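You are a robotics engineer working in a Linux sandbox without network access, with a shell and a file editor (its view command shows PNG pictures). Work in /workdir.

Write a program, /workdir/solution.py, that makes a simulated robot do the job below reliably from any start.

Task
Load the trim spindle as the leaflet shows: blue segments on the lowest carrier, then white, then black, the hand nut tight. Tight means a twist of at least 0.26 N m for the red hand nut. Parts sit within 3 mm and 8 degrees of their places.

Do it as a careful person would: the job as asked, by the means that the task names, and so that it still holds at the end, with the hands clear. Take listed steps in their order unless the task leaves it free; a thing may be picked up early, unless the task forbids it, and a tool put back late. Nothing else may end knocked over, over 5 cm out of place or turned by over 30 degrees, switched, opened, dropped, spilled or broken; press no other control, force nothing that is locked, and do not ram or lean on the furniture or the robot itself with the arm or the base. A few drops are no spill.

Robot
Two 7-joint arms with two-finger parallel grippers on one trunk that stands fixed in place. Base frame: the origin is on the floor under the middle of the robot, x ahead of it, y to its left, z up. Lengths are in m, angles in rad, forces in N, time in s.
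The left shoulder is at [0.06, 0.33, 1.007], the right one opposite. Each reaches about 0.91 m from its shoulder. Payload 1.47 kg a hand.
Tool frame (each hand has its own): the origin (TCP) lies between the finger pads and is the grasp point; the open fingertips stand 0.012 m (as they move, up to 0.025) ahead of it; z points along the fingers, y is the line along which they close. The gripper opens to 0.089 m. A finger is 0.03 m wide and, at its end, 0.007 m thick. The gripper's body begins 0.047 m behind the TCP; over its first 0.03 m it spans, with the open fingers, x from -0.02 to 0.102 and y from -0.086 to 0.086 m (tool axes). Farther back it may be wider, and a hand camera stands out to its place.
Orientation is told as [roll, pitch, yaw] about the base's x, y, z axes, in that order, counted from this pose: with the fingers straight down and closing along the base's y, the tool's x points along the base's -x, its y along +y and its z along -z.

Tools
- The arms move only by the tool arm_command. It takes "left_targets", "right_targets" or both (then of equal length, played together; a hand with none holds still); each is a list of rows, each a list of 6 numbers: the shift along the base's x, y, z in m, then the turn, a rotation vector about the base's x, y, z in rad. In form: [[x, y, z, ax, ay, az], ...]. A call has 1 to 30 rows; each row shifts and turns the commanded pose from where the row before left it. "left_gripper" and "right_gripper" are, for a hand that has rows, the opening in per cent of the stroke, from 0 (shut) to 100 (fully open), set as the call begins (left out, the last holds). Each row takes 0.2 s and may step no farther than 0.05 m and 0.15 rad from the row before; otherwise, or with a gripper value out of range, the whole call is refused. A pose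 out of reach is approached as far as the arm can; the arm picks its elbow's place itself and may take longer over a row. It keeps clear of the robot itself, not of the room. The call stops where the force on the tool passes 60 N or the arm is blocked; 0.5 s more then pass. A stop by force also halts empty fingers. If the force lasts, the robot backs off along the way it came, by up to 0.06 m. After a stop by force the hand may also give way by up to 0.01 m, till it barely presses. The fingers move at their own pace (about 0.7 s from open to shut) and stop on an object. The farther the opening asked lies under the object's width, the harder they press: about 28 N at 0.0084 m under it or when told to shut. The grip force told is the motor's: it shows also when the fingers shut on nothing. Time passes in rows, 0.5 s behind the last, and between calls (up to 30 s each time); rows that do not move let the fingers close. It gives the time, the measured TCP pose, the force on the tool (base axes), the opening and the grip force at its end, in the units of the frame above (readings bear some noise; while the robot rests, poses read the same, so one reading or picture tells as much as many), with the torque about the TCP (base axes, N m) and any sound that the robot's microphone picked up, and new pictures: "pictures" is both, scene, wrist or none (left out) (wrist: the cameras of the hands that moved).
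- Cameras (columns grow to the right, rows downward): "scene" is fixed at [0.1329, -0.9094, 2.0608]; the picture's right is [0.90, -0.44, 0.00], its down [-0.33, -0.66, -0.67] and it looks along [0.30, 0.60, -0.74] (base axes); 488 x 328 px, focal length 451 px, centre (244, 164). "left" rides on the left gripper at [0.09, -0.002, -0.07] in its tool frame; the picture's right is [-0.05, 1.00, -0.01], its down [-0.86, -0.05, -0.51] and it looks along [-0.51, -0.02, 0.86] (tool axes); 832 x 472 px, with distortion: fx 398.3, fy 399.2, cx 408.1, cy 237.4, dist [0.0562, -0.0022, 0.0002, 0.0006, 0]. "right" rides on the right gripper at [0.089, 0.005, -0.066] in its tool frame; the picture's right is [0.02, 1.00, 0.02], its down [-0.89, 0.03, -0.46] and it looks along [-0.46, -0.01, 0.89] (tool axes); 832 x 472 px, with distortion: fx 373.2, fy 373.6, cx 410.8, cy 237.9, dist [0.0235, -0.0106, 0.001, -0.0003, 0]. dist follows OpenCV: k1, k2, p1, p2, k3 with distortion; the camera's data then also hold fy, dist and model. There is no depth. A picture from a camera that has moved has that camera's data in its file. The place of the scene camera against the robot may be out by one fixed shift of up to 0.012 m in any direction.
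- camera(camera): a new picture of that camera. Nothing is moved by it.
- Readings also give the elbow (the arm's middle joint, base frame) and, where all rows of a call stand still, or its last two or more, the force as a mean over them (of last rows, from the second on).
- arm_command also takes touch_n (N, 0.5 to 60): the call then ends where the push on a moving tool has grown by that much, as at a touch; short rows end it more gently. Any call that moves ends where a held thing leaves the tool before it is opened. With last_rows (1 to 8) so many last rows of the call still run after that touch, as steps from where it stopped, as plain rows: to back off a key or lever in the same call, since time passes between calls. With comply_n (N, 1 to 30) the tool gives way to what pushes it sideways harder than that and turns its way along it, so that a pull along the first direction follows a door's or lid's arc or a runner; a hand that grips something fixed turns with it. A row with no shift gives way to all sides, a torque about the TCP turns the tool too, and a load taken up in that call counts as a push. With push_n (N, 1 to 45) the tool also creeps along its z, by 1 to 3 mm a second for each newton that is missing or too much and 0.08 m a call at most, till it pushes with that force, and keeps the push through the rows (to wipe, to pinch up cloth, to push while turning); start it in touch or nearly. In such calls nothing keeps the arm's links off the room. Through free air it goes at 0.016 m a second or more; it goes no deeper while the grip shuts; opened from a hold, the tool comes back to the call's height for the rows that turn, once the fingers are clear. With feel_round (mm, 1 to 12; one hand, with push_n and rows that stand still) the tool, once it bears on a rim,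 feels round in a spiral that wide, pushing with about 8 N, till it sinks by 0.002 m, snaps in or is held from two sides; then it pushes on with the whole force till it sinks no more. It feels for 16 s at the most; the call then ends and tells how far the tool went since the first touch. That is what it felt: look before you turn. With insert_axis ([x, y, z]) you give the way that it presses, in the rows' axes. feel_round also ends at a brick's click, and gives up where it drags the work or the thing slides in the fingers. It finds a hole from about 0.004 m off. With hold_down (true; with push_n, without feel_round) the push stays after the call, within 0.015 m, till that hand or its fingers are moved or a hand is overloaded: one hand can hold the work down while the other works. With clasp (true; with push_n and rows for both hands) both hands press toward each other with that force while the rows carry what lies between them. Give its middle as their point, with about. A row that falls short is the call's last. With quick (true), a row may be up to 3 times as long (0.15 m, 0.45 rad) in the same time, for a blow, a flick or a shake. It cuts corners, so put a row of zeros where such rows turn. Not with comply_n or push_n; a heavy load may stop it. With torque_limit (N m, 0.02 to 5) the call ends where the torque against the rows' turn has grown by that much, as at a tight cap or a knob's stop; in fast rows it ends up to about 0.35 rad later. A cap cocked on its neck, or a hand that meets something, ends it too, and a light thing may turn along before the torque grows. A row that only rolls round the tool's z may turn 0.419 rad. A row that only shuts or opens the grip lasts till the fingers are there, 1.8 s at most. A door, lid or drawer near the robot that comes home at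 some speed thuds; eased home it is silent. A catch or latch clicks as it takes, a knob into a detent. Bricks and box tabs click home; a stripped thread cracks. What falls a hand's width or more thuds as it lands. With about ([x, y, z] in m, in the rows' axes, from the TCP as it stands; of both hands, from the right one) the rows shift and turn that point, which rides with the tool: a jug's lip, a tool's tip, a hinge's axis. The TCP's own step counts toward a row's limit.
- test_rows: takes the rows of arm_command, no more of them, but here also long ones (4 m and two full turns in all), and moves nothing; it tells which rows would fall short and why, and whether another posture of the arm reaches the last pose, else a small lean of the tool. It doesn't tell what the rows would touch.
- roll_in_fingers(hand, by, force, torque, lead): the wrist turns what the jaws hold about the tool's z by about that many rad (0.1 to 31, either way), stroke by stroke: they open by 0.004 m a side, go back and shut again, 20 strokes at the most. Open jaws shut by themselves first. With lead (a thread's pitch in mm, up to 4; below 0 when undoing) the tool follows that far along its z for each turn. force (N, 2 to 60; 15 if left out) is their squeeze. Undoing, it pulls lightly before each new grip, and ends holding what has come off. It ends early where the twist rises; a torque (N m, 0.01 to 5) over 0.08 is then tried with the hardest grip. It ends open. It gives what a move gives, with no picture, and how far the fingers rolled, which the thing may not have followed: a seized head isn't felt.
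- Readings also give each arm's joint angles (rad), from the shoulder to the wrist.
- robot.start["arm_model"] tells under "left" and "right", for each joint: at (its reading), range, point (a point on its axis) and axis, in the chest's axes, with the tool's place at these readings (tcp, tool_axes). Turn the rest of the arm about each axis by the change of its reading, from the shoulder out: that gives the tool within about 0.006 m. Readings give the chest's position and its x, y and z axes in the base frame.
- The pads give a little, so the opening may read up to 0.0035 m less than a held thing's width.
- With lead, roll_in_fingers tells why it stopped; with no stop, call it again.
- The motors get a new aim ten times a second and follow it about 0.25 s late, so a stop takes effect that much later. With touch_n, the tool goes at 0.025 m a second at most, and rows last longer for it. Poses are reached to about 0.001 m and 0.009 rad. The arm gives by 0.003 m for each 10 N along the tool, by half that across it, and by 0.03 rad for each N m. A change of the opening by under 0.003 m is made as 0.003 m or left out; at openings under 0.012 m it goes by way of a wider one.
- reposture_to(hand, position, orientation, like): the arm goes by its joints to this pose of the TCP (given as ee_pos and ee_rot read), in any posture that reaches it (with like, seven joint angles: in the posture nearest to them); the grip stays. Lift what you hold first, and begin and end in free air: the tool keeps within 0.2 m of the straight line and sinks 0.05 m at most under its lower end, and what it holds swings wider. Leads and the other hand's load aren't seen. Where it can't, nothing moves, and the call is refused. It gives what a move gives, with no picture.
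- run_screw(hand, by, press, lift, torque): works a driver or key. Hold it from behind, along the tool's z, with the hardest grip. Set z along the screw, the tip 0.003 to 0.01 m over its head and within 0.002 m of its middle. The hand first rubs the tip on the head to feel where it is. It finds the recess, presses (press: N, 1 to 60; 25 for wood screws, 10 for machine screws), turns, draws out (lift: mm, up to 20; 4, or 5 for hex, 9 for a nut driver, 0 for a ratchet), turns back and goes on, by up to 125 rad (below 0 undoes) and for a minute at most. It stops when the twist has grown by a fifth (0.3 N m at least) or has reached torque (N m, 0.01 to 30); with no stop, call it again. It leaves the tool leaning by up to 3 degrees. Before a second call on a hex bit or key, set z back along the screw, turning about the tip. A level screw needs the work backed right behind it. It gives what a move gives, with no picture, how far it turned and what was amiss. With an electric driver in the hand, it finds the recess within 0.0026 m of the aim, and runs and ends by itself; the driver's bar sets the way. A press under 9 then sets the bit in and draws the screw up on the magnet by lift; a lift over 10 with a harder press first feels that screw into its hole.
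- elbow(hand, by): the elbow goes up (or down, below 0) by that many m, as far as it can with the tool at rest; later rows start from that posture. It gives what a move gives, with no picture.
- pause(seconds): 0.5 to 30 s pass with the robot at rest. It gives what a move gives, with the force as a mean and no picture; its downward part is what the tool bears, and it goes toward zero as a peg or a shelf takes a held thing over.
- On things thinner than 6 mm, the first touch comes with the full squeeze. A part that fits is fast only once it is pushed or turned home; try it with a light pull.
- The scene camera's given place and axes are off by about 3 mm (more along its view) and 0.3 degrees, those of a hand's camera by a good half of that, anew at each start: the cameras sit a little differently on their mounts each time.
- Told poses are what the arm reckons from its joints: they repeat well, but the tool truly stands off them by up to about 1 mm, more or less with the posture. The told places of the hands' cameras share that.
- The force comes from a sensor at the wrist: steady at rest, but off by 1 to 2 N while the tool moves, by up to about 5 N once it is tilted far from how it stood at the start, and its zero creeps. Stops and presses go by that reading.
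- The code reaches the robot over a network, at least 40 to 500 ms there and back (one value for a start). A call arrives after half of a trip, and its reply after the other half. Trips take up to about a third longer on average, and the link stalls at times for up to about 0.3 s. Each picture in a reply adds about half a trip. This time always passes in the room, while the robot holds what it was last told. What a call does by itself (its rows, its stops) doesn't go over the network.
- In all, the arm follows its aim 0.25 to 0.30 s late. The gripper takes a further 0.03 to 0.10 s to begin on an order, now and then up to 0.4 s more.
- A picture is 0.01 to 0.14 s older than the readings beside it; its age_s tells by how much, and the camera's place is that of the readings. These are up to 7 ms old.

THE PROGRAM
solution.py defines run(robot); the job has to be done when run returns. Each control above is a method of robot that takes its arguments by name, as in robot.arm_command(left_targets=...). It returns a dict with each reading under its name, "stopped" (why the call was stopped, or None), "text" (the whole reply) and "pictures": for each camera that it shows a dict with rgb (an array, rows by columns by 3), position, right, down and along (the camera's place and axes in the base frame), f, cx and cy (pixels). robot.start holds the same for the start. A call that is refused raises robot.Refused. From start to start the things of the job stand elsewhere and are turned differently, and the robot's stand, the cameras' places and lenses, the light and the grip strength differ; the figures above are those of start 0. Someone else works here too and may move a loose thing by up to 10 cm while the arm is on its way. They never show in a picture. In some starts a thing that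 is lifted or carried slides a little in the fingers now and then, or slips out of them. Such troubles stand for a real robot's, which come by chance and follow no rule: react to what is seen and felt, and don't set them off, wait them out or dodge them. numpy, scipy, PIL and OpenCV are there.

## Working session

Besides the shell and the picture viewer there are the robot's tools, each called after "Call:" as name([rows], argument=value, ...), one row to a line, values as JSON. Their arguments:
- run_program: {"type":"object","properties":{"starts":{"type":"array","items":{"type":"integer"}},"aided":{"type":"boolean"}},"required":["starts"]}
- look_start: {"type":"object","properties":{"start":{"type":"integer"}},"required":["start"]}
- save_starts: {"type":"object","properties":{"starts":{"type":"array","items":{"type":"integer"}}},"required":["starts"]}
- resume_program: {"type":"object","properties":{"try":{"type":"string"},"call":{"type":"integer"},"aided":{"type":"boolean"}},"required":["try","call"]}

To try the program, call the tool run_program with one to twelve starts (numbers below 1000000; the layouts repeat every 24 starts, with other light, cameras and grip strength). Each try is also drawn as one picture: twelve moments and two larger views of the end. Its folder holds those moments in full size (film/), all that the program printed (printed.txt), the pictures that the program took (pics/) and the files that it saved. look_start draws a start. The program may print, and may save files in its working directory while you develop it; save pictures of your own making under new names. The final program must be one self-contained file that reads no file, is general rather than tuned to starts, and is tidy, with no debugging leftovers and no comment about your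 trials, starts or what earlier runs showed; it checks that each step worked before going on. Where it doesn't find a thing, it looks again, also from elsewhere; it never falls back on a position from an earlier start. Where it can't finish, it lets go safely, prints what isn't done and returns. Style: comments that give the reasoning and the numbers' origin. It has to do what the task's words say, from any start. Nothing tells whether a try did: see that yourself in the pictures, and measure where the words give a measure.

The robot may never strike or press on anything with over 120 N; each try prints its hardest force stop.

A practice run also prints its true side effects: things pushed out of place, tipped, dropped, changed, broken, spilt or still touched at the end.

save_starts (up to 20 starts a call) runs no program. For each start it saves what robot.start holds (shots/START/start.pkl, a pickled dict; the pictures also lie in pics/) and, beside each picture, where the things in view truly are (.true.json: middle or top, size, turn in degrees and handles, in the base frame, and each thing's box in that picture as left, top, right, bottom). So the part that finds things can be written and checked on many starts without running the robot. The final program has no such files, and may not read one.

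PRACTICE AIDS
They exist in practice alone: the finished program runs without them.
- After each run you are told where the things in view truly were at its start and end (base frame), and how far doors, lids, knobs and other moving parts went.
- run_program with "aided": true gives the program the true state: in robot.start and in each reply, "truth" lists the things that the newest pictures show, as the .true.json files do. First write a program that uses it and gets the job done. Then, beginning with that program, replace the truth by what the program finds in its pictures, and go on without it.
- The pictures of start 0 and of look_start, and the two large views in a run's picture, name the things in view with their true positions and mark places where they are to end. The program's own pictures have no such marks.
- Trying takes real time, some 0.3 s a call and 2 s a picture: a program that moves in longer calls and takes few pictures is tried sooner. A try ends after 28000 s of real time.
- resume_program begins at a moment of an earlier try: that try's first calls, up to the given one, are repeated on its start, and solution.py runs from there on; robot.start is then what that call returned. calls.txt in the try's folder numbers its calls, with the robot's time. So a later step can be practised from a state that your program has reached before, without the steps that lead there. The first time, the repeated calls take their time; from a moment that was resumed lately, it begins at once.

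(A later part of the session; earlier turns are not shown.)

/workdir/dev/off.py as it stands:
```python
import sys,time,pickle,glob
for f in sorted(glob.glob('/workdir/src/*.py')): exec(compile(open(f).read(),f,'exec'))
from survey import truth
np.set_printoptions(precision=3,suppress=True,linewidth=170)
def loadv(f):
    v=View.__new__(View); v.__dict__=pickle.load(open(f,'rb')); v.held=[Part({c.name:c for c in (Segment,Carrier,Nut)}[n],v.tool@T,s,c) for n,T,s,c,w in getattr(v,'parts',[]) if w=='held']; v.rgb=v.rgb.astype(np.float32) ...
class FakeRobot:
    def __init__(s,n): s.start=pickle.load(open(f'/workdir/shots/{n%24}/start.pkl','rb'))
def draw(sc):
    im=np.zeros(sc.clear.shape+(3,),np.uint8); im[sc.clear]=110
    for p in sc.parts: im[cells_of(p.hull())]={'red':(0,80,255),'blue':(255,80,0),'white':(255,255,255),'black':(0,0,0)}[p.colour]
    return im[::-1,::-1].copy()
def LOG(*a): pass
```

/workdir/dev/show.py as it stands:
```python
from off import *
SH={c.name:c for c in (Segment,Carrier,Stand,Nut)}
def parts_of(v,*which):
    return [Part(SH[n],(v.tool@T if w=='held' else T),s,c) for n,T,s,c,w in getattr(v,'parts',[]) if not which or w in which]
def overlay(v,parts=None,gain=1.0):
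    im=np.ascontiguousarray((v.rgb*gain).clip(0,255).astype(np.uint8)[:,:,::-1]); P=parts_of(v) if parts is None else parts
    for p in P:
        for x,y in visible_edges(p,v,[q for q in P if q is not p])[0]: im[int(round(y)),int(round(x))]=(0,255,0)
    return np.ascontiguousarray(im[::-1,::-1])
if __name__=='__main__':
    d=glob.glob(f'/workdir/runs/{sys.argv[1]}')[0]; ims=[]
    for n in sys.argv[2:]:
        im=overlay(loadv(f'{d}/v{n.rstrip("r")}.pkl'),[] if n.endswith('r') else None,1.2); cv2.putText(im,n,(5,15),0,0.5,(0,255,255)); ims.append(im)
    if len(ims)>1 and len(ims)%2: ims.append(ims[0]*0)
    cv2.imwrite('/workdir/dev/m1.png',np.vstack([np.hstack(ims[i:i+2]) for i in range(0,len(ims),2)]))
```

Call:
run_program(starts=[41,45,46,37,31,48,49,50], aided=true)

```text
start 41: the program ran to its end; ended at 1238 s after 442 calls; force stops 0; side effects: none; picture: runs/032_start41/film.png
truly, at the start (base frame, m): spindle stand middle [0.668, 0.249, 0.811], turned -79.0 degrees; trim carrier middle [0.509, 0.341, 0.763], turned -88.0 degrees; blue trim segment middle [0.699, -0.137, 0.753], turned -81.0 degrees; blue trim segment middle [0.616, 0.082, 0.753], turned -80.0 degrees; blue trim segment middle [0.649, -0.026, 0.753], turned -64.0 degrees; blue trim segment middle [0.543, -0.011, 0.753], turned 120.0 degrees; trim carrier middle [0.656, 0.409, 0.763], turned -57.0 degrees; white trim segment middle [0.577, 0.019, 0.753], turned -82.0 degrees; white trim segment middle [0.636, -0.11, 0.753], turned 86.0 degrees; white trim segment middle [0.701, 0.111, 0.753], turned -47.0 degrees; white trim segment middle [0.554, -0.103, 0.753], turned 100.0 degrees; trim carrier middle [0.492, 0.545, 0.763], turned -75.0 degrees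; black trim segment middle [0.71, 0.023, 0.753], turned 66.0 degrees; black trim segment middle [0.778, 0.126, 0.753], turned -71.0 degrees; black trim segment middle [0.564, 0.112, 0.753], turned -109.0 degrees; black trim segment middle [0.758, -0.06, 0.753], turned -45.0 degrees
truly, at the end (base frame, m): spindle stand middle [0.637, 0.251, 0.811], turned -56.0 degrees; trim carrier middle [0.637, 0.251, 0.812], turned -56.0 degrees; blue trim segment middle [0.664, 0.214, 0.774], turned -144.0 degrees; blue trim segment middle [0.601, 0.225, 0.774], turned 125.0 degrees; trim carrier middle [0.637, 0.251, 0.779], turned -55.0 degrees; white trim segment middle [0.663, 0.214, 0.806], turned -146.0 degrees; white trim segment middle [0.6, 0.225, 0.806], turned 123.0 degrees; trim carrier middle [0.638, 0.251, 0.844], turned -146.0 degrees; black trim segment middle [0.6, 0.226, 0.838], turned 124.0 degrees; black trim segment middle [0.674, 0.276, 0.838], turned -56.0 degrees; black trim segment middle [0.663, 0.214, 0.838], turned -146.0 degrees; black trim segment middle [0.613, 0.288, 0.838], turned 35.0 degrees; red hand nut middle [0.637, 0.251, 0.87], turned -159.0 degrees; runner block middle [0.636, -0.262, 0.758], turned -26.0 degrees
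Setback: the fingers have no proper hold of the blue segment.
The spindle is loaded and its nut is tight.

start 45: the program ran to its end; ended at 1118 s after 391 calls; force stops 0; side effects: none; picture: runs/032_start45/film.png
truly, at the start (base frame, m): spindle stand middle [0.687, 0.233, 0.811], turned -64.0 degrees; trim carrier middle [0.559, 0.358, 0.764], turned -80.0 degrees; blue trim segment middle [0.569, -0.078, 0.755], turned -67.0 degrees; blue trim segment middle [0.546, 0.085, 0.755], turned -81.0 degrees; blue trim segment middle [0.874, -0.061, 0.755], turned 71.0 degrees; blue trim segment middle [0.717, -0.18, 0.755], turned -101.0 degrees; trim carrier middle [0.705, 0.369, 0.764], turned -102.0 degrees; white trim segment middle [0.556, 0.009, 0.755], turned -114.0 degrees; white trim segment middle [0.638, -0.155, 0.755], turned -117.0 degrees; white trim segment middle [0.722, 0.082, 0.755], turned 93.0 degrees; white trim segment middle [0.781, 0.022, 0.755], turned -126.0 degrees; trim carrier middle [0.651, 0.544, 0.764], turned -58.0 degrees; black trim segment middle [0.632, 0.066, 0.755], turned -95.0 degrees; black trim segment middle [0.669, -0.028, 0.755], turned -66.0 degrees; black trim segment middle [0.768, 0.104, 0.755], turned -85.0 degrees; black trim segment middle [0.704, -0.018, 0.755], turned -80.0 degrees
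truly, at the end (base frame, m): spindle stand middle [0.643, 0.237, 0.811], turned -51.0 degrees; trim carrier middle [0.643, 0.237, 0.812], turned -51.0 degrees; blue trim segment middle [0.669, 0.201, 0.775], turned -144.0 degrees; blue trim segment middle [0.607, 0.211, 0.775], turned 125.0 degrees; trim carrier middle [0.643, 0.237, 0.78], turned -145.0 degrees; white trim segment middle [0.671, 0.202, 0.807], turned -141.0 degrees; white trim segment middle [0.609, 0.209, 0.807], turned 130.0 degrees; trim carrier middle [0.644, 0.237, 0.844], turned -51.0 degrees; black trim segment middle [0.672, 0.202, 0.839], turned -141.0 degrees; black trim segment middle [0.678, 0.265, 0.839], turned -51.0 degrees; black trim segment middle [0.609, 0.209, 0.839], turned 129.0 degrees; black trim segment middle [0.615, 0.271, 0.839], turned 40.0 degrees; red hand nut middle [0.643, 0.237, 0.87], turned -117.0 degrees
The spindle is loaded and its nut is tight.

start 46: the program ran to its end; ended at 1179 s after 414 calls; force stops 0; side effects: none; picture: runs/032_start46/film.png
truly, at the start (base frame, m): spindle stand middle [0.723, 0.206, 0.789], turned -88.0 degrees; trim carrier middle [0.58, 0.391, 0.746], turned -72.0 degrees; blue trim segment middle [0.57, 0.0, 0.737], turned -112.0 degrees; blue trim segment middle [0.729, -0.063, 0.737], turned -86.0 degrees; blue trim segment middle [0.713, 0.078, 0.737], turned -85.0 degrees; blue trim segment middle [0.751, 0.085, 0.737], turned -88.0 degrees; trim carrier middle [0.731, 0.388, 0.746], turned -82.0 degrees; white trim segment middle [0.574, -0.112, 0.737], turned -56.0 degrees; white trim segment middle [0.599, 0.065, 0.737], turned -87.0 degrees; white trim segment middle [0.671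, -0.005, 0.737], turned -73.0 degrees; white trim segment middle [0.801, -0.101, 0.737], turned 61.0 degrees; trim carrier middle [0.683, 0.562, 0.746], turned -81.0 degrees; black trim segment middle [0.609, -0.019, 0.737], turned -95.0 degrees; black trim segment middle [0.632, -0.14, 0.737], turned -36.0 degrees; black trim segment middle [0.627, 0.123, 0.737], turned -67.0 degrees; black trim segment middle [0.815, 0.003, 0.737], turned 75.0 degrees
truly, at the end (base frame, m): spindle stand middle [0.641, 0.217, 0.789], turned -63.0 degrees; trim carrier middle [0.641, 0.218, 0.761], turned -65.0 degrees; blue trim segment middle [0.659, 0.181, 0.756], turned -155.0 degrees; blue trim segment middle [0.604, 0.2, 0.756], turned 115.0 degrees; trim carrier middle [0.641, 0.217, 0.79], turned -63.0 degrees; white trim segment middle [0.66, 0.181, 0.785], turned -153.0 degrees; white trim segment middle [0.605, 0.199, 0.785], turned 117.0 degrees; trim carrier middle [0.641, 0.217, 0.82], turned -153.0 degrees; black trim segment middle [0.678, 0.235, 0.815], turned -64.0 degrees; black trim segment middle [0.623, 0.254, 0.815], turned 27.0 degrees; black trim segment middle [0.66, 0.181, 0.815], turned -153.0 degrees; black trim segment middle [0.605, 0.198, 0.815], turned 117.0 degrees; red hand nut middle [0.641, 0.217, 0.844], turned -165.0 degrees
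The spindle is loaded and its nut is tight.

start 37: the program ran to its end; ended at 2705 s after 886 calls; force stops 1, the hardest at 67 N; side effects: segment white on the floor; picture: runs/032_start37/film.png
truly, at the start (base frame, m): spindle stand middle [0.719, 0.034, 0.792], turned -89.0 degrees; trim carrier middle [0.611, 0.182, 0.748], turned -112.0 degrees; blue trim segment middle [0.686, -0.085, 0.739], turned 72.0 degrees; blue trim segment middle [0.747, -0.351, 0.739], turned -72.0 degrees; blue trim segment middle [0.565, -0.172, 0.739], turned 99.0 degrees; blue trim segment middle [0.729, -0.135, 0.739], turned -67.0 degrees; trim carrier middle [0.748, 0.185, 0.748], turned -83.0 degrees; white trim segment middle [0.659, -0.295, 0.739], turned 66.0 degrees; white trim segment middle [0.564, 0.064, 0.739], turned -48.0 degrees; white trim segment middle [0.537, -0.251, 0.739], turned -97.0 degrees; white trim segment middle [0.717, -0.231, 0.739], turned -112.0 degrees; trim carrier middle [0.868, 0.315, 0.748], turned -96.0 degrees; black trim segment middle [0.627, -0.179, 0.739], turned -93.0 degrees; black trim segment middle [0.561, -0.331, 0.739], turned -73.0 degrees; black trim segment middle [0.488, -0.201, 0.739], turned 56.0 degrees; black trim segment middle [0.62, -0.086, 0.739], turned -87.0 degrees
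truly, at the end (base frame, m): spindle stand middle [0.517, -0.133, 0.792], turned -57.0 degrees; trim carrier middle [0.517, -0.133, 0.763], turned -143.0 degrees; blue trim segment middle [0.491, -0.1, 0.758], turned 37.0 degrees; blue trim segment middle [0.544, -0.146, 0.761], turned -146.0 degrees; blue trim segment middle [0.484, -0.157, 0.758], turned 127.0 degrees; blue trim segment middle [0.552, -0.11, 0.761], turned -17.0 degrees; trim carrier middle [0.712, 0.146, 0.748], turned -82.0 degrees; white trim segment middle [0.659, -0.295, 0.739], turned 66.0 degrees; white trim segment middle [-0.006, -0.352, -0.001], turned -142.0 degrees; white trim segment middle [0.537, -0.251, 0.739], turned -97.0 degrees; white trim segment middle [0.717, -0.231, 0.739], turned -112.0 degrees; trim carrier middle [0.868, 0.315, 0.748], turned -96.0 degrees; black trim segment middle [0.629, -0.19, 0.739], turned -92.0 degrees; black trim segment middle [0.561, -0.331, 0.739], turned -73.0 degrees; black trim segment middle [0.457, -0.233, 0.739], turned 73.0 degrees; black trim segment middle [0.628, -0.136, 0.739], turned -101.0 degrees
Setback: the blue segment slipped out of the fingers.
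Setback: the right arm stopped in row 3 (right hand): the held thing left the tool; the commanded pose is now the measured one.
Setback: the fingers have no proper hold of the blue segment.
Setback: the blue segment met something over its pocket.
Setback: the blue segment is not in its seat.
Setback: the fingers met something on their way to the blue segment.
Setback: the stand has been moved.
Setback: the left arm stopped in row 1 (left hand): the force on the tool passed its limit at 67 N (the readings are from after the stop); the commanded pose is now the measured one.
Setback: the fingers have no proper hold of the blue segment.
Setback: the fingers met something on their way to the blue segment.
Setback: the fingers have no proper hold of the blue segment.
Stopped: too many tries have brought nothing. Not done: putting on 1 x blue segment, putting on 2 x carrier, putting on 4 x white segment, putting on 4 x black segment, putting on 1 x nut, tightening the nut.

start 31: the program ran to its end; ended at 528 s after 217 calls; force stops 0; side effects: segment blue is still touched; picture: runs/032_start31/film.png
truly, at the start (base frame, m): spindle stand middle [0.642, 0.295, 0.79], turned -75.0 degrees; trim carrier middle [0.479, 0.428, 0.746], turned -81.0 degrees; blue trim segment middle [0.664, 0.034, 0.737], turned -74.0 degrees; blue trim segment middle [0.718, -0.091, 0.737], turned -61.0 degrees; blue trim segment middle [0.666, 0.167, 0.737], turned -79.0 degrees; blue trim segment middle [0.787, 0.221, 0.737], turned -81.0 degrees; trim carrier middle [0.681, 0.433, 0.746], turned -82.0 degrees; white trim segment middle [0.612, 0.009, 0.737], turned -74.0 degrees; white trim segment middle [0.713, 0.032, 0.737], turned 106.0 degrees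; white trim segment middle [0.741, -0.044, 0.737], turned 96.0 degrees; white trim segment middle [0.722, 0.166, 0.737], turned -77.0 degrees; trim carrier middle [0.616, 0.604, 0.746], turned -89.0 degrees; black trim segment middle [0.571, 0.078, 0.737], turned 133.0 degrees; black trim segment middle [0.623, 0.141, 0.737], turned -76.0 degrees; black trim segment middle [0.778, 0.051, 0.737], turned -50.0 degrees; black trim segment middle [0.564, 0.006, 0.737], turned 118.0 degrees
truly, at the end (base frame, m): spindle stand middle [0.64, 0.288, 0.79], turned -61.0 degrees; trim carrier middle [0.479, 0.428, 0.746], turned -81.0 degrees; blue trim segment middle [0.619, 0.324, 0.756], turned 29.0 degrees; blue trim segment middle [0.66, 0.252, 0.756], turned -151.0 degrees; blue trim segment middle [0.677, 0.308, 0.756], turned -61.0 degrees; blue trim segment middle [0.637, 0.109, 0.791], turned -167.0 degrees; trim carrier middle [0.64, 0.288, 0.761], turned -60.0 degrees; white trim segment middle [0.612, 0.009, 0.737], turned -74.0 degrees; white trim segment middle [0.713, 0.032, 0.737], turned 106.0 degrees; white trim segment middle [0.741, -0.044, 0.737], turned 96.0 degrees; white trim segment middle [0.722, 0.166, 0.737], turned -77.0 degrees; trim carrier middle [0.616, 0.604, 0.746], turned -89.0 degrees; black trim segment middle [0.571, 0.078, 0.737], turned 133.0 degrees; black trim segment middle [0.623, 0.141, 0.737], turned -76.0 degrees; black trim segment middle [0.778, 0.051, 0.737], turned -50.0 degrees; black trim segment middle [0.564, 0.006, 0.737], turned 118.0 degrees
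Setback: the fingers have no proper hold of the blue segment.
Setback: the left arm fell short.
Setback: the left arm fell short.
Setback: the left arm fell short.
Setback: the left arm fell short.
Setback: the left arm fell short.
Setback: the left arm fell short.
Setback: the left arm fell short.
Setback: the left arm fell short.
Setback: the left arm fell short.
Setback: the left arm fell short.
Setback: the left arm fell short.
Setback: the left arm fell short.
Setback: the left arm fell short.
Setback: the left arm fell short.
Setback: the left arm fell short.
Setback: the left arm fell short.
Setback: the left arm fell short.
Setback: the left arm fell short.
Setback: the left arm fell short.
Setback: the left arm fell short.
Setback: the left arm fell short.
Stopped: too many tries have brought nothing. Not done: putting on 1 x blue segment, putting on 2 x carrier, putting on 4 x white segment, putting on 4 x black segment, putting on 1 x nut, tightening the nut.

start 48: the program ran to its end; ended at 1167 s after 422 calls; force stops 0; side effects: none; picture: runs/032_start48/film.png
truly, at the start (base frame, m): spindle stand middle [0.673, 0.232, 0.798], turned -106.0 degrees; trim carrier middle [0.538, 0.325, 0.752], turned -87.0 degrees; blue trim segment middle [0.53, 0.211, 0.743], turned -163.0 degrees; blue trim segment middle [0.602, -0.177, 0.743], turned 149.0 degrees; blue trim segment middle [0.527, -0.047, 0.743], turned 59.0 degrees; blue trim segment middle [0.673, -0.028, 0.743], turned -98.0 degrees; trim carrier middle [0.689, 0.382, 0.752], turned -68.0 degrees; white trim segment middle [0.676, 0.074, 0.743], turned -120.0 degrees; white trim segment middle [0.768, 0.188, 0.743], turned 78.0 degrees; white trim segment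 middle [0.775, 0.067, 0.743], turned 102.0 degrees; white trim segment middle [0.749, -0.008, 0.743], turned -96.0 degrees; trim carrier middle [0.627, 0.506, 0.752], turned -72.0 degrees; black trim segment middle [0.623, 0.068, 0.743], turned 92.0 degrees; black trim segment middle [0.516, 0.074, 0.743], turned 108.0 degrees; black trim segment middle [0.831, -0.079, 0.743], turned -108.0 degrees; black trim segment middle [0.615, -0.057, 0.743], turned 93.0 degrees
truly, at the end (base frame, m): spindle stand middle [0.642, 0.25, 0.798], turned -133.0 degrees; trim carrier middle [0.642, 0.25, 0.768], turned -130.0 degrees; blue trim segment middle [0.675, 0.222, 0.762], turned -129.0 degrees; trim carrier middle [0.642, 0.25, 0.799], turned -43.0 degrees; white trim segment middle [0.673, 0.22, 0.794], turned -134.0 degrees; trim carrier middle [0.642, 0.25, 0.831], turned -133.0 degrees; black trim segment middle [0.674, 0.221, 0.825], turned -133.0 degrees; black trim segment middle [0.613, 0.217, 0.825], turned 137.0 degrees; black trim segment middle [0.61, 0.279, 0.825], turned 48.0 degrees; black trim segment middle [0.671, 0.282, 0.825], turned -42.0 degrees; red hand nut middle [0.642, 0.25, 0.856], turned -73.0 degrees; runner block middle [0.642, -0.257, 0.747], turned -77.0 degrees
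Setback: the fingers have no proper hold of the white segment.
The spindle is loaded and its nut is tight.

start 49: the program ran to its end; ended at 1181 s after 425 calls; force stops 0; side effects: none; picture: runs/032_start49/film.png
truly, at the start (base frame, m): spindle stand middle [0.682, 0.172, 0.81], turned -87.0 degrees; trim carrier middle [0.573, 0.345, 0.762], turned -85.0 degrees; blue trim segment middle [0.629, -0.183, 0.752], turned 87.0 degrees; blue trim segment middle [0.617, 0.022, 0.752], turned -90.0 degrees; blue trim segment middle [0.541, -0.151, 0.752], turned -78.0 degrees; blue trim segment middle [0.692, -0.18, 0.752], turned -60.0 degrees; trim carrier middle [0.729, 0.324, 0.762], turned -90.0 degrees; white trim segment middle [0.809, -0.107, 0.752], turned 118.0 degrees; white trim segment middle [0.787, 0.036, 0.752], turned 93.0 degrees; white trim segment middle [0.68, 0.059, 0.752], turned 103.0 degrees; white trim segment middle [0.651, -0.066, 0.752], turned -33.0 degrees; trim carrier middle [0.625, 0.531, 0.762], turned -120.0 degrees; black trim segment middle [0.711, -0.033, 0.752], turned 94.0 degrees; black trim segment middle [0.562, 0.039, 0.752], turned 114.0 degrees; black trim segment middle [0.746, 0.002, 0.752], turned 93.0 degrees; black trim segment middle [0.562, -0.062, 0.752], turned 98.0 degrees
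truly, at the end (base frame, m): spindle stand middle [0.633, 0.186, 0.81], turned -75.0 degrees; trim carrier middle [0.633, 0.185, 0.778], turned -77.0 degrees; trim carrier middle [0.633, 0.185, 0.811], turned -75.0 degrees; trim carrier middle [0.633, 0.185, 0.843], turned -165.0 degrees; black trim segment middle [0.622, 0.229, 0.838], turned 15.0 degrees; black trim segment middle [0.59, 0.174, 0.838], turned 105.0 degrees; black trim segment middle [0.677, 0.197, 0.838], turned -75.0 degrees; black trim segment middle [0.644, 0.142, 0.838], turned -165.0 degrees; red hand nut middle [0.633, 0.186, 0.87], turned 137.0 degrees; runner block middle [0.656, -0.284, 0.756], turned -52.0 degrees
Setback: the fingers have no proper hold of the blue segment.
The spindle is loaded and its nut is tight.

start 50: the program ran to its end; ended at 1250 s after 433 calls; force stops 0; side effects: none; picture: runs/032_start50/film.png
truly, at the start (base frame, m): spindle stand middle [0.707, 0.227, 0.797], turned -47.0 degrees; trim carrier middle [0.546, 0.346, 0.748], turned -85.0 degrees; blue trim segment middle [0.545, -0.089, 0.739], turned 96.0 degrees; blue trim segment middle [0.581, 0.061, 0.739], turned -78.0 degrees; blue trim segment middle [0.705, -0.024, 0.739], turned -87.0 degrees; blue trim segment middle [0.717, 0.103, 0.739], turned -71.0 degrees; trim carrier middle [0.704, 0.378, 0.748], turned -70.0 degrees; white trim segment middle [0.531, 0.021, 0.739], turned -70.0 degrees; white trim segment middle [0.774, 0.053, 0.739], turned 124.0 degrees; white trim segment middle [0.679, 0.06, 0.739], turned -88.0 degrees; white trim segment middle [0.521, 0.107, 0.739], turned -95.0 degrees; trim carrier middle [0.634, 0.584, 0.748], turned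 -51.0 degrees; black trim segment middle [0.796, -0.064, 0.739], turned 125.0 degrees; black trim segment middle [0.678, -0.109, 0.739], turned -85.0 degrees; black trim segment middle [0.641, -0.044, 0.739], turned 88.0 degrees; black trim segment middle [0.616, 0.095, 0.739], turned -52.0 degrees
truly, at the end (base frame, m): spindle stand middle [0.643, 0.242, 0.797], turned -54.0 degrees; trim carrier middle [0.643, 0.242, 0.798], turned -145.0 degrees; blue trim segment middle [0.607, 0.214, 0.759], turned 127.0 degrees; blue trim segment middle [0.67, 0.205, 0.759], turned -142.0 degrees; trim carrier middle [0.643, 0.242, 0.765], turned -53.0 degrees; white trim segment middle [0.606, 0.215, 0.792], turned 125.0 degrees; white trim segment middle [0.669, 0.204, 0.792], turned -146.0 degrees; trim carrier middle [0.643, 0.242, 0.831], turned -54.0 degrees; black trim segment middle [0.67, 0.204, 0.825], turned -145.0 degrees; black trim segment middle [0.616, 0.279, 0.825], turned 36.0 degrees; black trim segment middle [0.606, 0.215, 0.825], turned 126.0 degrees; black trim segment middle [0.681, 0.269, 0.825], turned -54.0 degrees; red hand nut middle [0.643, 0.242, 0.858], turned -125.0 degrees
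Setback: the left arm fell short.
Setback: the carrier doesn't go down the post.
The spindle is loaded and its nut is tight.
```

```bash
cd /workdir/runs/032_start31 && grep -v "track\|seated" log.txt | tail -42 | head -24 | cut -c1-220; sed -E 's/ T\[[^]]*\]//' calls_log.txt | awk '$1>=150 && $1<=176' | cut -c1-330
```

```text
 486.5 v43 PRINT Setback: the left arm fell short.
 488.2 v43 short [ 94.1 -36.5  41.5]mm [ 24.7  17.5 -32.6]deg
 489.2 v43 short [ 93.3 -34.5  41.2]mm [ 25.   16.7 -32.3]deg
 489.2 v43 PRINT Setback: the left arm fell short.
 490.9 v43 short [ 93.  -35.6  38.8]mm [ 24.5  17.8 -33.3]deg
 491.9 v43 short [ 92.4 -34.8  38.7]mm [ 24.5  17.8 -33.3]deg
 491.9 v43 PRINT Setback: the left arm fell short.
 493.6 v43 short [ 91.6 -33.4  39.3]mm [ 24.5  17.8 -33.3]deg
 494.6 v43 short [ 91.8 -33.7  39.2]mm [ 24.5  17.8 -33.3]deg
 494.6 v43 PRINT Setback: the left arm fell short.
 496.3 v43 short [ 91.2 -33.1  38.9]mm [ 24.4  17.3 -33.6]deg
 497.3 v43 short [ 91.2 -31.6  38.3]mm [ 24.6  17.  -32.9]deg
 497.3 v43 PRINT Setback: the left arm fell short.
 499.0 v43 short [ 90.4 -31.9  37.2]mm [ 24.3  16.9 -33.9]deg
 500.0 v43 short [ 90.1 -30.1  36.5]mm [ 24.5  16.5 -33.3]deg
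 500.0 v43 PRINT Setback: the left arm fell short.
 501.7 v43 short [ 89.3 -29.9  35.7]mm [ 24.   16.6 -34.2]deg
 502.7 v43 short [ 88.9 -28.4  35.8]mm [ 24.   16.6 -34.2]deg
 502.7 v43 PRINT Setback: the left arm fell short.
 504.4 v43 short [ 87.6 -27.1  33.9]mm [ 23.5  16.2 -34.2]deg
 505.4 v43 short [ 87.6 -26.2  33.8]mm [ 24.   16.2 -33.9]deg
 505.4 v43 PRINT Setback: the left arm fell short.
 507.1 v43 short [ 86.8 -25.5  32.9]mm [ 23.6  16.5 -34.6]deg
 508.1 v43 short [ 87.2 -24.   32.2]mm [ 23.2  15.9 -34.4]deg
150 401.7 arm {'touch_n': 6, 'left_targets': '5x[0.2, -0.0, -22.7, 0.2, 0.1, 0.1]'} -> [663.9 -37.4 757.4] [  0.   -9.1 -64.1] F[0.2, 0.3, -0.1] E[0.31, 0.22, 1.12] Q[0.37, 1.0, 0.24, 1.19, -0.15, 0.83, 2.6] w0.073 g0.1 
151 403.6 arm {'left_gripper': 0.0, 'left_targets': '1x[0.0, 0.0, 0.0, 0.0, 0.0, 0.0]'} -> [663.7 -37.3 757.1] [  0.   -9.1 -64. ] F[0.2, 0.3, -0.1] E[0.31, 0.22, 1.12] Q[0.37, 1.0, 0.24, 1.19, -0.15, 0.83, 2.6] w0.0593 g27.5 
152 416.6 arm {'touch_n': 10, 'left_targets': '30x[0.8, 266.8, 31.1, 15.1, 6.1, -164.4]'} -> [662.5 229.8 787.8] [ -1.5  -7.6 131.1] F[-0.1, 0.1, -0.2] E[0.31, 0.37, 1.16] Q[-0.28, 0.88, 0.67, 1.44, -0.66, 1.15, -0.3] w0.0593 g27.8 
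153 418.4 arm {'touch_n': 10, 'left_targets': '3x[0.1, 18.4, 8.3, 0.2, 2.0, -11.3]'} -> [663.8 247.7 796.4] [  0.   -9.2 119.6] F[0.3, 0.0, 0.0] E[0.31, 0.37, 1.16] Q[-0.3, 0.87, 0.69, 1.43, -0.69, 1.19, -0.51] w0.0593 g27.6 
155 419.9 arm {'touch_n': 8, 'left_targets': '1x[1.6, -2.7, -1.5, 1.4, 0.5, -0.6]'} -> [664.5 245.3 795.4] [ -0.3 -10.3 119.2] F[0.1, 0.2, 0.2] E[0.31, 0.37, 1.16] Q[-0.28, 0.88, 0.68, 1.41, -0.7, 1.21, -0.51] w0.0593 g27.9 
157 421.9 arm {'touch_n': 4, 'left_targets': '3x[0.5, -0.4, -11.7, 0.3, 0.2, -0.1]'} -> [665.6 245.2 783.3] [ -0.3 -11.  119.2] F[0.2, 0.2, 0.1] E[0.32, 0.37, 1.16] Q[-0.26, 0.91, 0.66, 1.39, -0.71, 1.21, -0.5] w0.0593 g27.5 
158 424.4 arm {'touch_n': 4, 'left_targets': '9x[-0.6, -0.3, -11.6, -0.3, -0.1, -0.1]'} -> [665.2 244.6 776.1] [  0.1 -10.6 119.1] F[0.1, 0.0, -0.1] E[0.32, 0.37, 1.15] Q[-0.26, 0.92, 0.66, 1.4, -0.7, 1.19, -0.5] w0.0593 g27.4 stopped in row 9 (left hand): the force on the tool changed by as much as was asked; the commanded pose
159 425.6 arm {'left_gripper': 75.78828828828829, 'left_targets': '1x[0.0, 0.0, 0.0, 0.0, 0.0, 0.0]'} -> [664.5 244.3 776.5] [ -0.3 -10.3 118.9] F[0.0, -0.2, 0.0] E[0.32, 0.37, 1.15] Q[-0.27, 0.91, 0.66, 1.41, -0.71, 1.18, -0.5] w0.0673 g0.1 
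160 426.8 arm {'left_targets': '1x[0.0, 0.0, 30.0, 0.0, 0.0, 0.0]'} -> [664.8 244.5 806.6] [ -0.3 -10.3 118.9] F[0.2, 0.0, 0.2] E[0.31, 0.37, 1.17] Q[-0.28, 0.86, 0.68, 1.4, -0.68, 1.23, -0.52] w0.0673 g0.0 
162 428.7 arm {'left_targets': '3x[0.0, 0.0, 84.0, 0.0, 0.0, -0.0]'} -> [664.4 243.9 890.4] [ -0.2 -10.3 118.8] F[0.2, 0.1, -0.6] E[0.29, 0.36, 1.19] Q[-0.27, 0.76, 0.71, 1.32, -0.6, 1.38, -0.58] w0.0673 g0.1 
163 435.5 arm {'left_gripper': 100.0, 'left_targets': '25x[58.4, -75.2, 0.2, -11.9, -79.4, 72.9]'} -> [724.  168.1 890.9] [   0.4   54.8 -149.2] F[-1.4, 1.0, -0.6] E[0.26, 0.28, 1.23] Q[0.21, 0.58, 0.23, 1.72, -1.5, 0.81, 2.02] w0.0889 g0.1 
165 440.9 arm {'left_gripper': 70.50558098200659, 'left_targets': '10x[53.6, 34.1, -107.5, 0.3, -0.0, 0.0]'} -> [777.8 202.  783.2] [  -0.4   55.2 -149.6] F[-1.5, 0.9, -0.6] E[0.32, 0.27, 1.15] Q[0.19, 0.9, 0.15, 1.48, -1.66, 0.74, 2.12] w0.0627 g0.0 
166 442.8 arm {'touch_n': 6, 'left_targets': '5x[-0.2, 0.2, -21.7, -0.3, 0.1, -0.2]'} -> [777.9 202.6 761.4] [   0.4   54.9 -148.9] F[-1.6, 1.0, -0.3] E[0.32, 0.27, 1.14] Q[0.2, 0.95, 0.14, 1.45, -1.68, 0.73, 2.16] w0.0627 g0.1 
167 444.2 arm {'left_gripper': 0.0, 'left_targets': '1x[0.0, 0.0, 0.0, 0.0, 0.0, 0.0]'} -> [777.5 202.  762. ] [   0.5   54.9 -149.3] F[-1.5, -0.2, 1.4] E[0.32, 0.27, 1.14] Q[0.2, 0.94, 0.14, 1.46, -1.69, 0.72, 2.16] w0.0106 g27.5 
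168 455.9 arm {'touch_n': 10, 'left_targets': '30x[-44.5, -31.1, 128.6, 105.1, 42.6, -127.8]'} -> [732.8 171.3 890.1] [-26.4 -38.4  39.4] F[-1.3, 1.1, -0.5] E[0.26, 0.34, 1.23] Q[-0.13, 0.56, 0.38, 1.78, -1.5, 0.29, -1.13] w0.0106 g27.5 
169 462.7 arm {'touch_n': 10, 'left_targets': '30x[-51.3, -35.9, 0.0, 114.9, -43.4, -153.4]'} -> [682.8 135.1 890.8] [  38.1   36.8 -160.5] F[-0.9, 0.9, 0.1] E[0.27, 0.37, 1.21] Q[-0.35, 0.66, 0.68, 1.63, -3.04, -0.16, -3.09] w0.0106 g28.1 
170 463.8 arm {'touch_n': 10, 'left_targets': '9x[-10.3, -7.2, -103.6, 21.0, -20.1, -27.1]'} -> [682.3 133.8 891.4] [  37.3   37.2 -161.5] F[-0.8, 0.7, 0.0] E[0.27, 0.37, 1.21] Q[-0.34, 0.65, 0.66, 1.62, -3.04, -0.17, -3.09] w0.0106 g27.2 
171 464.8 arm {'touch_n': 10, 'left_targets': '7x[-10.9, -5.9, -104.4, 21.9, -21.5, -30.1]'} -> [682.2 132.3 890.5] [  36.7   37.4 -161.8] F[-1.0, 1.0, -0.1] E[0.27, 0.37, 1.22] Q[-0.32, 0.65, 0.64, 1.62, -3.04, -0.16, -3.08] w0.0106 g28.2 
172 466.5 arm {'left_targets': '17x[-134.6, 53.8, 0.1, -1.1, 1.6, -45.0]'} -> [680.  131.7 890.5] [  36.2   37.7 -162.1] F[-0.6, 1.1, 0.1] E[0.27, 0.36, 1.22] Q[-0.31, 0.63, 0.63, 1.63, -3.04, -0.16, -3.08] w0.0106 g28.1 
173 467.5 arm {'left_targets': '11x[-132.4, 54.4, 0.1, -1.5, 2.0, -44.9]'} -> [676.8 131.9 891.3] [  35.8   37.3 -162.8] F[-0.8, 1.0, 0.0] E[0.27, 0.36, 1.22] Q[-0.31, 0.63, 0.64, 1.63, -3.04, -0.18, -3.08] w0.0106 g28.3 
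174 469.2 arm {'left_targets': '17x[-129.1, 53.8, -0.7, -1.1, 1.6, -45.0]'} -> [675.1 132.1 891.7] [  35.    37.  -163.9] F[-0.8, 1.0, -0.3] E[0.27, 0.36, 1.22] Q[-0.3, 0.63, 0.63, 1.63, -3.04, -0.19, -3.08] w0.0106 g28.2 
175 470.2 arm {'left_targets': '11x[-127.4, 53.6, -1.1, -1.8, 1.3, -44.4]'} -> [672.7 131.5 892.1] [  34.7   36.6 -164. ] F[-0.7, 0.8, -0.2] E[0.26, 0.36, 1.22] Q[-0.3, 0.62, 0.62, 1.63, -3.04, -0.2, -3.08] w0.0106 g27.6 
176 471.9 arm {'left_targets': '17x[-124.7, 53.7, -1.5, -1.1, 1.6, -45.0]'} -> [670.6 131.8 892. ] [  34.4   36.1 -164.7] F[-0.9, 0.8, -0.2] E[0.27, 0.36, 1.22] Q[-0.3, 0.62, 0.62, 1.62, -3.04, -0.22, -3.08] w0.0106 g28.3 
```

```bash
cd /workdir/runs/032_start37 && grep -v "track\|seated\|way" log.txt | cut -c1-200 | head -90
```

```text
  42.7 v7 tri 0.7306 0.9259 []
  69.7 v10 mount 65 7 [-1.1  0.9 -0.3]mm [-0.2  0.2  0.2]deg 1.376 0.3493 [-0.18  0.14 -0.73]
 101.0 v13 mount 34 7 [-3.5  0.9 -1.6]mm [-0.1  0.2 -0.1]deg 1.532 0.3402 [-0.21  0.26 -0.02]
 101.0 v13 felt 0.7324 0.9235 0.0016
 101.0 v13 MOVE white segment at [0.565, 0.061] 41 left lean 0 w 58 tw 0 -> [0.536, -0.094] 41
 121.3 v15 held white segment [0.49 0.5 ] [ 1.  -0.2  0.4]mm [ 0.1 -2.2 -0.4]deg
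 126.2 v15 MOVE stand at [0.721, 0.031] 1 left lean -20 w 11 tw 0 -> [0.6, 0.042] 26
 166.6 v18 post 0.1024 []
 166.6 v18 MOVE carrier at [0.612, 0.181] 67 left lean 0 w 28 tw 0 SEAT
 190.6 v20 held carrier [0.63 0.6  0.6  0.4 ] [ 0.2 -0.1  0.5]mm [-0.1  0.2  0.6]deg
 196.8 v20 down carrier None [ -0.1  -0.1 -21.6]mm [-0.1  0.   0.4]deg
 199.5 v21 MOVE blue segment at [0.569, -0.174] -171 left lean -9 w 58 tw 0 SEAT
 224.7 v23 held blue segment [0.64 0.63] [ 0.3  0.2 -0.1]mm [ 0.  -0.3 -0. ]deg
 225.8 v24 held blue segment [0.66 0.64] [-0.3 -0.   0.1]mm [-0.  -0.3 -0.1]deg
 229.8 v24 down blue segment False [-0.3 -0.2  0.2]mm [ 0.2 -0.1  0.1]deg
 233.4 v25 MOVE blue segment at [0.686, -0.085] 162 right lean -9 w 58 tw 0 SEAT
 267.5 v27 held blue segment [0.71 0.68] [ 0.4 -0.2  0.6]mm [-0.  -0.2  0.6]deg
 268.6 v28 held blue segment [0.74 0.71] [ 0.6  0.1 -0.3]mm [ 0.  -0.2  0.2]deg
 272.9 v28 down blue segment True [-0.4  0.6  0.6]mm [-0.   0.2  0.2]deg
 311.2 v36 examine white segment [np.float64(0.51), np.float64(0.51), np.float64(0.43), np.float64(0.26)] [ 716.7 -233.6  732.7]mm [  0.6  -0.6 -22.2]deg
 311.2 v36 MOVE blue segment at [0.73, -0.138] 23 right lean 20 w 58 tw 0 -> [0.696, -0.142] -67
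 345.4 v38 held blue segment [0.71 0.79] [1.  0.1 1.3]mm [ 0.4 -2.2  0.3]deg
 351.1 v38 MOVE blue segment at [0.697, -0.142] -67 right lean -9 w 58 tw 0 SEAT
 372.2 v40 held blue segment [0.53 0.67] [ 0.1  0.  -0.9]mm [ 2.8 -1.8  4.9]deg
 373.5 v41 held blue segment [0.66 0.66] [ 0.3 -0.4 -0.3]mm [-0.1  0.   0.3]deg
 377.3 v41 down blue segment True [-1.  -1.  -2.9]mm [ 0.  -0.2  0.4]deg
 389.6 v41 PRINT Setback: the blue segment slipped out of the fingers.
 390.8 v41 PRINT Setback: the right arm stopped in row 3 (right hand): the held thing left the tool; the commanded pose is now the measured one.
 445.2 v52 examine blue segment [np.float64(0.48), np.float64(0.47), np.float64(0.4), np.float64(0.39)] [628.8  46.6 755.7]mm [ 4.6  0.8 -3.9]deg
 445.2 v52 MOVE blue segment at [0.629, 0.047] -4 left lean 0 w 58 tw 0 -> [0.632, 0.162] -4
 485.9 v52 PRINT Setback: the fingers have no proper hold of the blue segment.
 487.4 v52 short [-1.4 -1.7  6.2]mm [ 0.5 -0.2  0. ]deg
 541.8 v63 examine blue segment [np.float64(0.7), np.float64(0.69), np.float64(0.46), np.float64(0.44)] [629.8  71.7 753.8]mm [-1.   0.5 -2.2]deg
 541.8 v63 MOVE blue segment at [0.63, 0.072] -2 left lean 55 w 12 tw 0 -> [0.632, 0.162] -2
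 590.7 v64 held blue segment [0.46 0.57] [0.6 0.2 1.5]mm [-3.1  1.8 -3.8]deg
 595.7 v64 MOVE blue segment at [0.632, 0.161] -2 left lean -9 w 58 tw 0 SEAT
 617.4 v66 held blue segment [0.61 0.61] [-0.1 -0.2 -0.2]mm [-0.  -0.3 -0.4]deg
 621.3 v66 down blue segment True [ 0.2  0.5 -3.1]mm [-0.2 -0.2 -0.2]deg
 638.6 v66 felt blue segment None [-2.5  2.4 -2.1]mm [-0.5  0.1 -1.1]deg
 642.7 v67 MOVE blue segment at [0.747, -0.353] 19 right lean 0 w 58 tw 0 -> [0.728, -0.334] 109
 661.1 v69 held blue segment [0.68 0.73] [0.4 0.1 0.7]mm [-0.1 -2.1 -0.4]deg
 666.7 v69 MOVE blue segment at [0.728, -0.335] 108 right lean -9 w 58 tw 0 SEAT
 692.8 v71 held blue segment [0.64 0.64] [ 1.6  0.1 -0.3]mm [-0.3 -1.4  0.5]deg
 696.1 v71 down blue segment True [-0.8 -0.5 -8.7]mm [ 0.4 -0.3 -0.3]deg
 696.1 v71 PRINT Setback: the blue segment met something over its pocket.
 709.6 v72 held blue segment [0.59 0.59] [-0.6 -2.2  0.1]mm [0.7 0.2 6.3]deg
 732.0 v76 MOVE blue segment at [0.682, -0.078] -51 right lean -9 w 58 tw 0 SEAT
 752.4 v78 held blue segment [0.61 0.66] [-0.7 -0.2 -0.9]mm [ 0.2 -1.8 -0.5]deg
 756.6 v78 down blue segment True [ 0.  -0.5 -0.2]mm [ 0.1 -0.2 -0.4]deg
 760.2 v79 MOVE carrier at [0.767, 0.107] 8 left lean -20 w 28 tw 0 -> [0.712, 0.146] 8
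 782.2 v81 held carrier [0.49 0.46 0.46 0.22] [-0.3 -0.4  0.9]mm [ 0.   0.  -0.1]deg
 795.3 v83 post -1.147 [np.float64(1.2)]
 795.3 v83 PRINT Setback: the blue segment is not in its seat.
 849.7 v94 examine blue segment [np.float64(0.64), np.float64(0.64), np.float64(0.63), np.float64(0.63)] [639.3  58.  752. ]mm [-5.4  8.4 32.3]deg
 849.7 v94 MOVE blue segment at [0.639, 0.058] 32 left lean 0 w 12 tw -50 -> [0.6, 0.162] 32
 939.6 v105 examine blue segment [np.float64(0.65), np.float64(0.65), np.float64(0.61), np.float64(0.61)] [639.5  58.3 752.7]mm [-6.5  7.1 31.4]deg
 939.6 v105 MOVE blue segment at [0.64, 0.058] 31 right lean 55 w 12 tw 0 -> [0.6, 0.162] -59
 999.3 v106 held blue segment [0.62 0.77] [-2.3 -1.5  0.5]mm [ 2.6 -4.7  5.4]deg
1004.3 v106 MOVE blue segment at [0.6, 0.163] -58 left lean -9 w 58 tw 0 SEAT
1027.7 v108 held blue segment [0.68 0.65] [-0.5 -0.1 -0. ]mm [ 0.  -0.3  0. ]deg
1027.7 v108 PRINT Setback: the stand has been moved.
1042.9 v109 held blue segment [0.68 0.68] [ 0.5 -0.1  0.5]mm [ 0.  -1.2 -0.2]deg
1050.3 v110 MOVE blue segment at [0.601, 0.161] 35 left lean 0 w 58 tw 0 -> [0.584, 0.066] 35
1070.0 v112 held blue segment [0.62 0.65] [ 1.6 -0.1  0.4]mm [-0.4 -2.4  0.3]deg
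1075.6 v112 MOVE blue segment at [0.584, 0.066] 35 left lean 0 w 58 tw 0 -> [0.632, 0.002] 35
1096.1 v114 held blue segment [0.62 0.68] [ 1.4 -0.2  0.6]mm [-0.5 -2.2  0.2]deg
1101.0 v114 MOVE blue segment at [0.633, 0.001] 35 left lean 0 w 58 tw 0 -> [0.648, -0.03] 35
1123.7 v116 held blue segment [0.59 0.64] [ 1.  -0.2  0.6]mm [-0.3 -2.3 -0.2]deg
1128.4 v116 MOVE blue segment at [0.648, -0.03] 35 left lean 0 w 58 tw 0 -> [0.536, -0.158] 65
1160.0 v118 held blue segment [0.63 0.65] [0.9 0.4 0.9]mm [ 0.2 -1.6 -0.4]deg
1216.1 v129 examine nut [np.float64(0.73), np.float64(0.73), np.float64(0.42), np.float64(0.42)] [ 490.6 -244.1  732.9]mm [-0.4 -0.2  0. ]deg
1243.3 v132 examine black segment [np.float64(0.58), np.float64(0.56), np.float64(0.5), np.float64(0.36)] [ 629.9 -192.4  732.9]mm [-1.  -0.7 -2.1]deg
1281.9 v135 examine blue segment [np.float64(0.56), np.float64(0.55), np.float64(0.53), np.float64(0.53)] [ 471.7 -183.4  751.6]mm [  -0.    -0.2 -166.3]deg
1321.3 v138 examine white segment []
1359.9 v141 coarse [(np.float64(0.34), [0.982, 0.213, 0.738]), (np.float64(0.34), [0.982, 0.225, 0.742]), (np.float64(0.0), [0.84, -0.041, 0.76])]
1408.5 v144 examine white segment [np.float64(0.0), np.float64(0.0), np.float64(0.0)] [730.4 128.6 750.2]mm [107.3 -55.6  85.8]deg
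1447.8 v148 short [ 7.1 22.8  4.3]mm [ 2.  -0.8  4. ]deg
1448.9 v148 PRINT Setback: the left arm stopped in row 1 (left hand): the force on the tool passed its limit at 67 N (the readings are from after the stop); the command
1501.1 v159 examine white segment []
1538.6 v162 coarse [(np.float64(0.37), [0.984, 0.225, 0.742]), (np.float64(0.36), [0.986, 0.213, 0.742]), (np.float64(0.32), [0.856, 0.066, 0.758])]
1587.2 v165 examine white segment [np.float64(0.0), np.float64(0.0), np.float64(0.0), np.float64(0.0)] [745.5 125.6 749. ]mm [-35.2 -90.1 -31.7]deg
1625.5 v168 examine white segment [np.float64(0.56), np.float64(0.55), np.float64(0.53), np.float64(0.42)] [847.7  55.1 737.1]mm [ 57.8  -4.5 159.4]deg
1625.5 v168 MOVE blue segment at [0.472, -0.183] -166 left lean 0 w 58 tw 0 -> [0.536, -0.126] -166
1662.6 v168 PRINT Setback: the fingers have no proper hold of the blue segment.
1663.8 v168 short [0.9 2.5 9. ]mm [-0.1  0.1 -0. ]deg
1720.9 v179 examine blue segment [np.float64(0.6), np.float64(0.59), np.float64(0.59), np.float64(0.59)] [ 526.9 -213.8  751.4]mm [  0.5  -0.  -71. ]deg
1720.9 v179 MOVE blue segment at [0.527, -0.214] -71 right lean 0 w 58 tw 0 -> [0.552, -0.142] -71
1759.8 v180 held blue segment [0.6  0.76] [0.6 0.3 0.3]mm [ 0.9 -2.5  7.1]deg
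1815.5 v191 examine blue segment [np.float64(0.54), np.float64(0.54), np.float64(0.54), np.float64(0.53)] [ 552.2 -141.8  754.6]mm [  0.1   0.7 -61.8]deg
1815.5 v191 MOVE blue segment at [0.552, -0.142] -62 left lean 0 w 58 tw 0 -> [0.552, -0.142] -62
```

```bash
cd /workdir/runs/032_start37 && awk '$1>=220 && $1<=400 || $1>=600 && $1<=800' log.txt | grep "track\|seated\|down\|felt" | cut -c1-150; sed -E 's/ E\[.*Q\[[^]]*\]//' calls_log.txt | awk '$2>=366 && $2<=393 || $2>=617 && $2<=642' | cut -c1-420; cd ../../dev; python show.py 032_start37 40 41 66 67
```

```text
 224.7 v23 track 0.5434 [-1.5  1.1  0.1]mm [ 0.   0.  -0.5]deg
 225.8 v24 track 0.5503 [0.5 0.2 0.1]mm [0.  0.  0.2]deg
 229.8 v24 down blue segment False [-0.3 -0.2  0.2]mm [ 0.2 -0.1  0.1]deg
 231.9 v25 track 0.6034 [-0.6 -0.1 -0. ]mm [0.  0.  0.3]deg
 231.9 v25 seated blue segment 0.7524 [ 0.1 -0.2  0. ]mm [-0.1 -1.6 -0.1]deg
 267.5 v27 track 0.5819 [ 1.7 -0.4  0.2]mm [ 0.   0.  -0.2]deg
 268.6 v28 track 0.5868 [ 0.   0.2 -0.2]mm [ 0.   0.  -0.1]deg
 272.9 v28 down blue segment True [-0.4  0.6  0.6]mm [-0.   0.2  0.2]deg
 275.7 v29 track 0.6418 [0.  0.1 0.3]mm [0. 0. 0.]deg
 275.7 v29 seated blue segment 0.8939 [-0.1 -0.7 -0. ]mm [-0.7 -0.9 -0.2]deg
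 372.2 v40 track 0.5866 [-0.6 -2.4 -1.2]mm [ 0.   0.  -0.7]deg
 373.5 v41 track 0.5969 [-0.2 -0.2 -0.2]mm [ 0.   0.  -0.1]deg
 377.3 v41 down blue segment True [-1.  -1.  -2.9]mm [ 0.  -0.2  0.4]deg
 617.4 v66 track 0.4271 [ 0.8 -1.3  0.6]mm [ 0.   0.  -0.5]deg
 621.3 v66 down blue segment True [ 0.2  0.5 -3.1]mm [-0.2 -0.2 -0.2]deg
 638.6 v66 felt blue segment None [-2.5  2.4 -2.1]mm [-0.5  0.1 -1.1]deg
 641.0 v67 track 0.542 [3.2 2.7 0.3]mm [0.  0.  2.4]deg
 641.0 v67 seated blue segment 0.4379 [ 0.9  0.2 -0. ]mm [2.6 3.9 2.1]deg
 692.8 v71 track 0.5678 [-1.4 -2.1 -0.7]mm [0.  0.  5.4]deg
 696.1 v71 down blue segment True [-0.8 -0.5 -8.7]mm [ 0.4 -0.3 -0.3]deg
 752.4 v78 track 0.584 [ 0.  -0.1 -0.1]mm [0.  0.  0.1]deg
 756.6 v78 down blue segment True [ 0.  -0.5 -0.2]mm [ 0.1 -0.2 -0.4]deg
 758.7 v79 track 0.6843 [-0.2 -0.4  0.5]mm [0.  0.  0.1]deg
 758.7 v79 seated blue segment 0.7988 [-0.5  0.6 -0. ]mm [-0.3 -1.4  1.1]deg
 790.8 v82 track 0.7254 [-0.2  2.8  1.1]mm [0.  0.  0.4]deg
 795.3 v83 track 0.7154 [ 0.2 -1.1 -0.8]mm [ 0.   0.  -0.1]deg
 795.3 v83 seated blue segment 0.7075 [-0.3  0.2  1.1]mm [ 0.  -0.9 -0.2]deg
 795.3 v83 seated blue segment 0.6421 [-0.5  0.2  1. ]mm [0.3 0.6 0.2]deg
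 795.3 v83 seated blue segment 0.7233 [-0.9 -3.2  2.3]mm [-2.4  9.8 -2.2]deg
145 370.7 arm {'touch_n': 10, 'right_targets': '30x[-70.4, 137.6, 31.6, -0.0, -0.0, 4.2]'} -> [631.  -13.4 789.5] [ -0.2  -8.7 117.9] F[-0.1, -0.4, -0.2] T[0.06, -0.02, 0.0] w0.0577 g26.3 
146 372.2 arm {'touch_n': 10, 'right_targets': '3x[-4.9, 9.5, 7.5, 0.0, 0.0, 0.3]'} -> [625.6  -4.3 796.7] [ -0.2  -8.7 117.8] F[0.2, -0.2, -0.3] T[0.03, 0.03, 0.0] w0.0577 g25.9 
148 373.5 arm {'touch_n': 8, 'right_targets': '2x[0.4, -1.2, 0.3, 0.4, 3.4, -5.5]'} -> [626.3  -4.8 797.6] [  2.5 -10.7 112.1] F[-0.4, -0.4, -0.1] T[0.06, -0.06, -0.01] w0.0577 g26.1 
150 375.1 arm {'touch_n': 4, 'right_targets': '3x[-0.3, -0.4, -11.5, -0.2, -0.1, -0.6]'} -> [625.2  -6.  785.7] [  2.9 -10.3 111.6] F[0.0, -0.1, -0.6] T[0.02, 0.01, 0.0] w0.0577 g26.4 
151 377.3 arm {'touch_n': 4, 'right_targets': '9x[0.8, 0.8, -11.6, 0.3, -0.3, -0.2]'} -> [626.8  -4.4 780.1] [  2.6 -10.7 111.1] F[-0.8, -0.8, 0.1] T[0.06, -0.03, -0.01] w0.0577 g25.8 stopped in row 8 (right hand): the force on the tool changed by as much as was asked; the commanded pose now lies on the row's line, as far along as the tool got
152 389.6 arm {'push_n': 5, 'feel_round': 3, 'insert_axis': [0, 0, -1], 'right_targets': '2x[0.0, 0.0, 0.0, 0.0, 0.0, 0.0]'} -> [632.2 -14.5 777.6] [  2.1 -10.8 108.4] F[1.4, 0.1, 4.8] T[0.0, -0.28, -0.05] w0.0003 g4.0 stopped in row 2 (right hand): the held thing left the tool; the commanded pose is now the measured one TEXT clock: 389.6 | left_ee_pos: [0.3396, 0.3296, 1.0371] | left_ee_rot: [0.0, 0.004, -3.14] | le
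153 390.8 arm {'right_targets': '3x[0.0, 0.0, 111.2, 0.0, 0.0, 0.0]'} -> [631.9 -15.4 849.1] [  2.8 -10.6 108.1] F[0.0, -0.2, -0.9] T[0.03, 0.02, 0.01] w0.0 g20.1 stopped in row 3 (right hand): the held thing left the tool; the commanded pose is now the measured one
154 391.6 arm {'right_targets': '1x[0.0, 0.0, 39.7, 0.0, 0.0, -0.0]'} -> [631.3 -16.  887.7] [  2.8 -10.6 108.2] F[0.0, -0.5, -0.9] T[0.08, 0.02, 0.0] w0.0 g20.7 
226 617.4 arm {'touch_n': 10, 'left_targets': '24x[5.9, -101.0, 37.7, -0.1, -0.0, 32.2]'} -> [647.2  60.1 797. ] [  -0.2   -9.  -152.8] F[-0.2, -0.6, -0.2] T[0.09, -0.02, 0.0] w0.0585 g27.9 
228 618.9 arm {'touch_n': 4, 'left_targets': '3x[0.7, -0.3, -10.3, -0.3, -0.1, -0.3]'} -> [647.7  59.5 787.1] [   0.1   -8.7 -153.4] F[-0.2, -0.6, 0.0] T[0.1, -0.03, -0.01] w0.0585 g27.9 
229 621.3 arm {'touch_n': 4, 'left_targets': '9x[0.2, 0.3, -12.4, -0.1, 0.3, 0.2]'} -> [648.7  59.7 780.7] [   0.3   -9.3 -153. ] F[-0.3, -0.5, 0.4] T[0.09, -0.05, -0.01] w0.0585 g28.4 stopped in row 9 (left hand): the force on the tool changed by as much as was asked; the commanded pose now lies on the row's line, as far along as the tool got
230 638.6 arm {'push_n': 5, 'feel_round': 3, 'insert_axis': [0, 0, -1], 'left_targets': '2x[0.0, 0.0, 0.0, 0.0, 0.0, 0.0]'} -> [647.1  56.7 780.1] [   0.4   -9.  -152. ] F[1.3, 0.0, 4.8] T[0.12, 0.02, -0.02] w0.0585 g28.3  TEXT clock: 638.6 | left_ee_pos: [0.6471, 0.0567, 0.7801] | left_ee_rot: [0.007, -0.157, -2.653] | left_force: [1.3, 0.0, 4.8] | left_mean force: [-0.65, -0.62, 4.88] | left_wrist_torque: [0.12, 0.
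231 640.0 arm {'left_gripper': 74.88738738738739, 'left_targets': '1x[0.0, 0.0, 0.0, 0.0, 0.0, 0.0]'} -> [646.8  56.4 779.9] [   0.3   -9.2 -152. ] F[0.0, -0.6, 0.0] T[0.09, -0.01, -0.01] w0.0664 g0.1 
232 641.0 arm {'left_targets': '1x[0.0, 0.0, 30.0, -0.0, 0.0, 0.0]'} -> [646.1  56.7 807.5] [   0.3   -9.1 -153. ] F[-0.1, -0.5, 0.3] T[0.08, -0.02, -0.01] w0.0664 g0.0 
```

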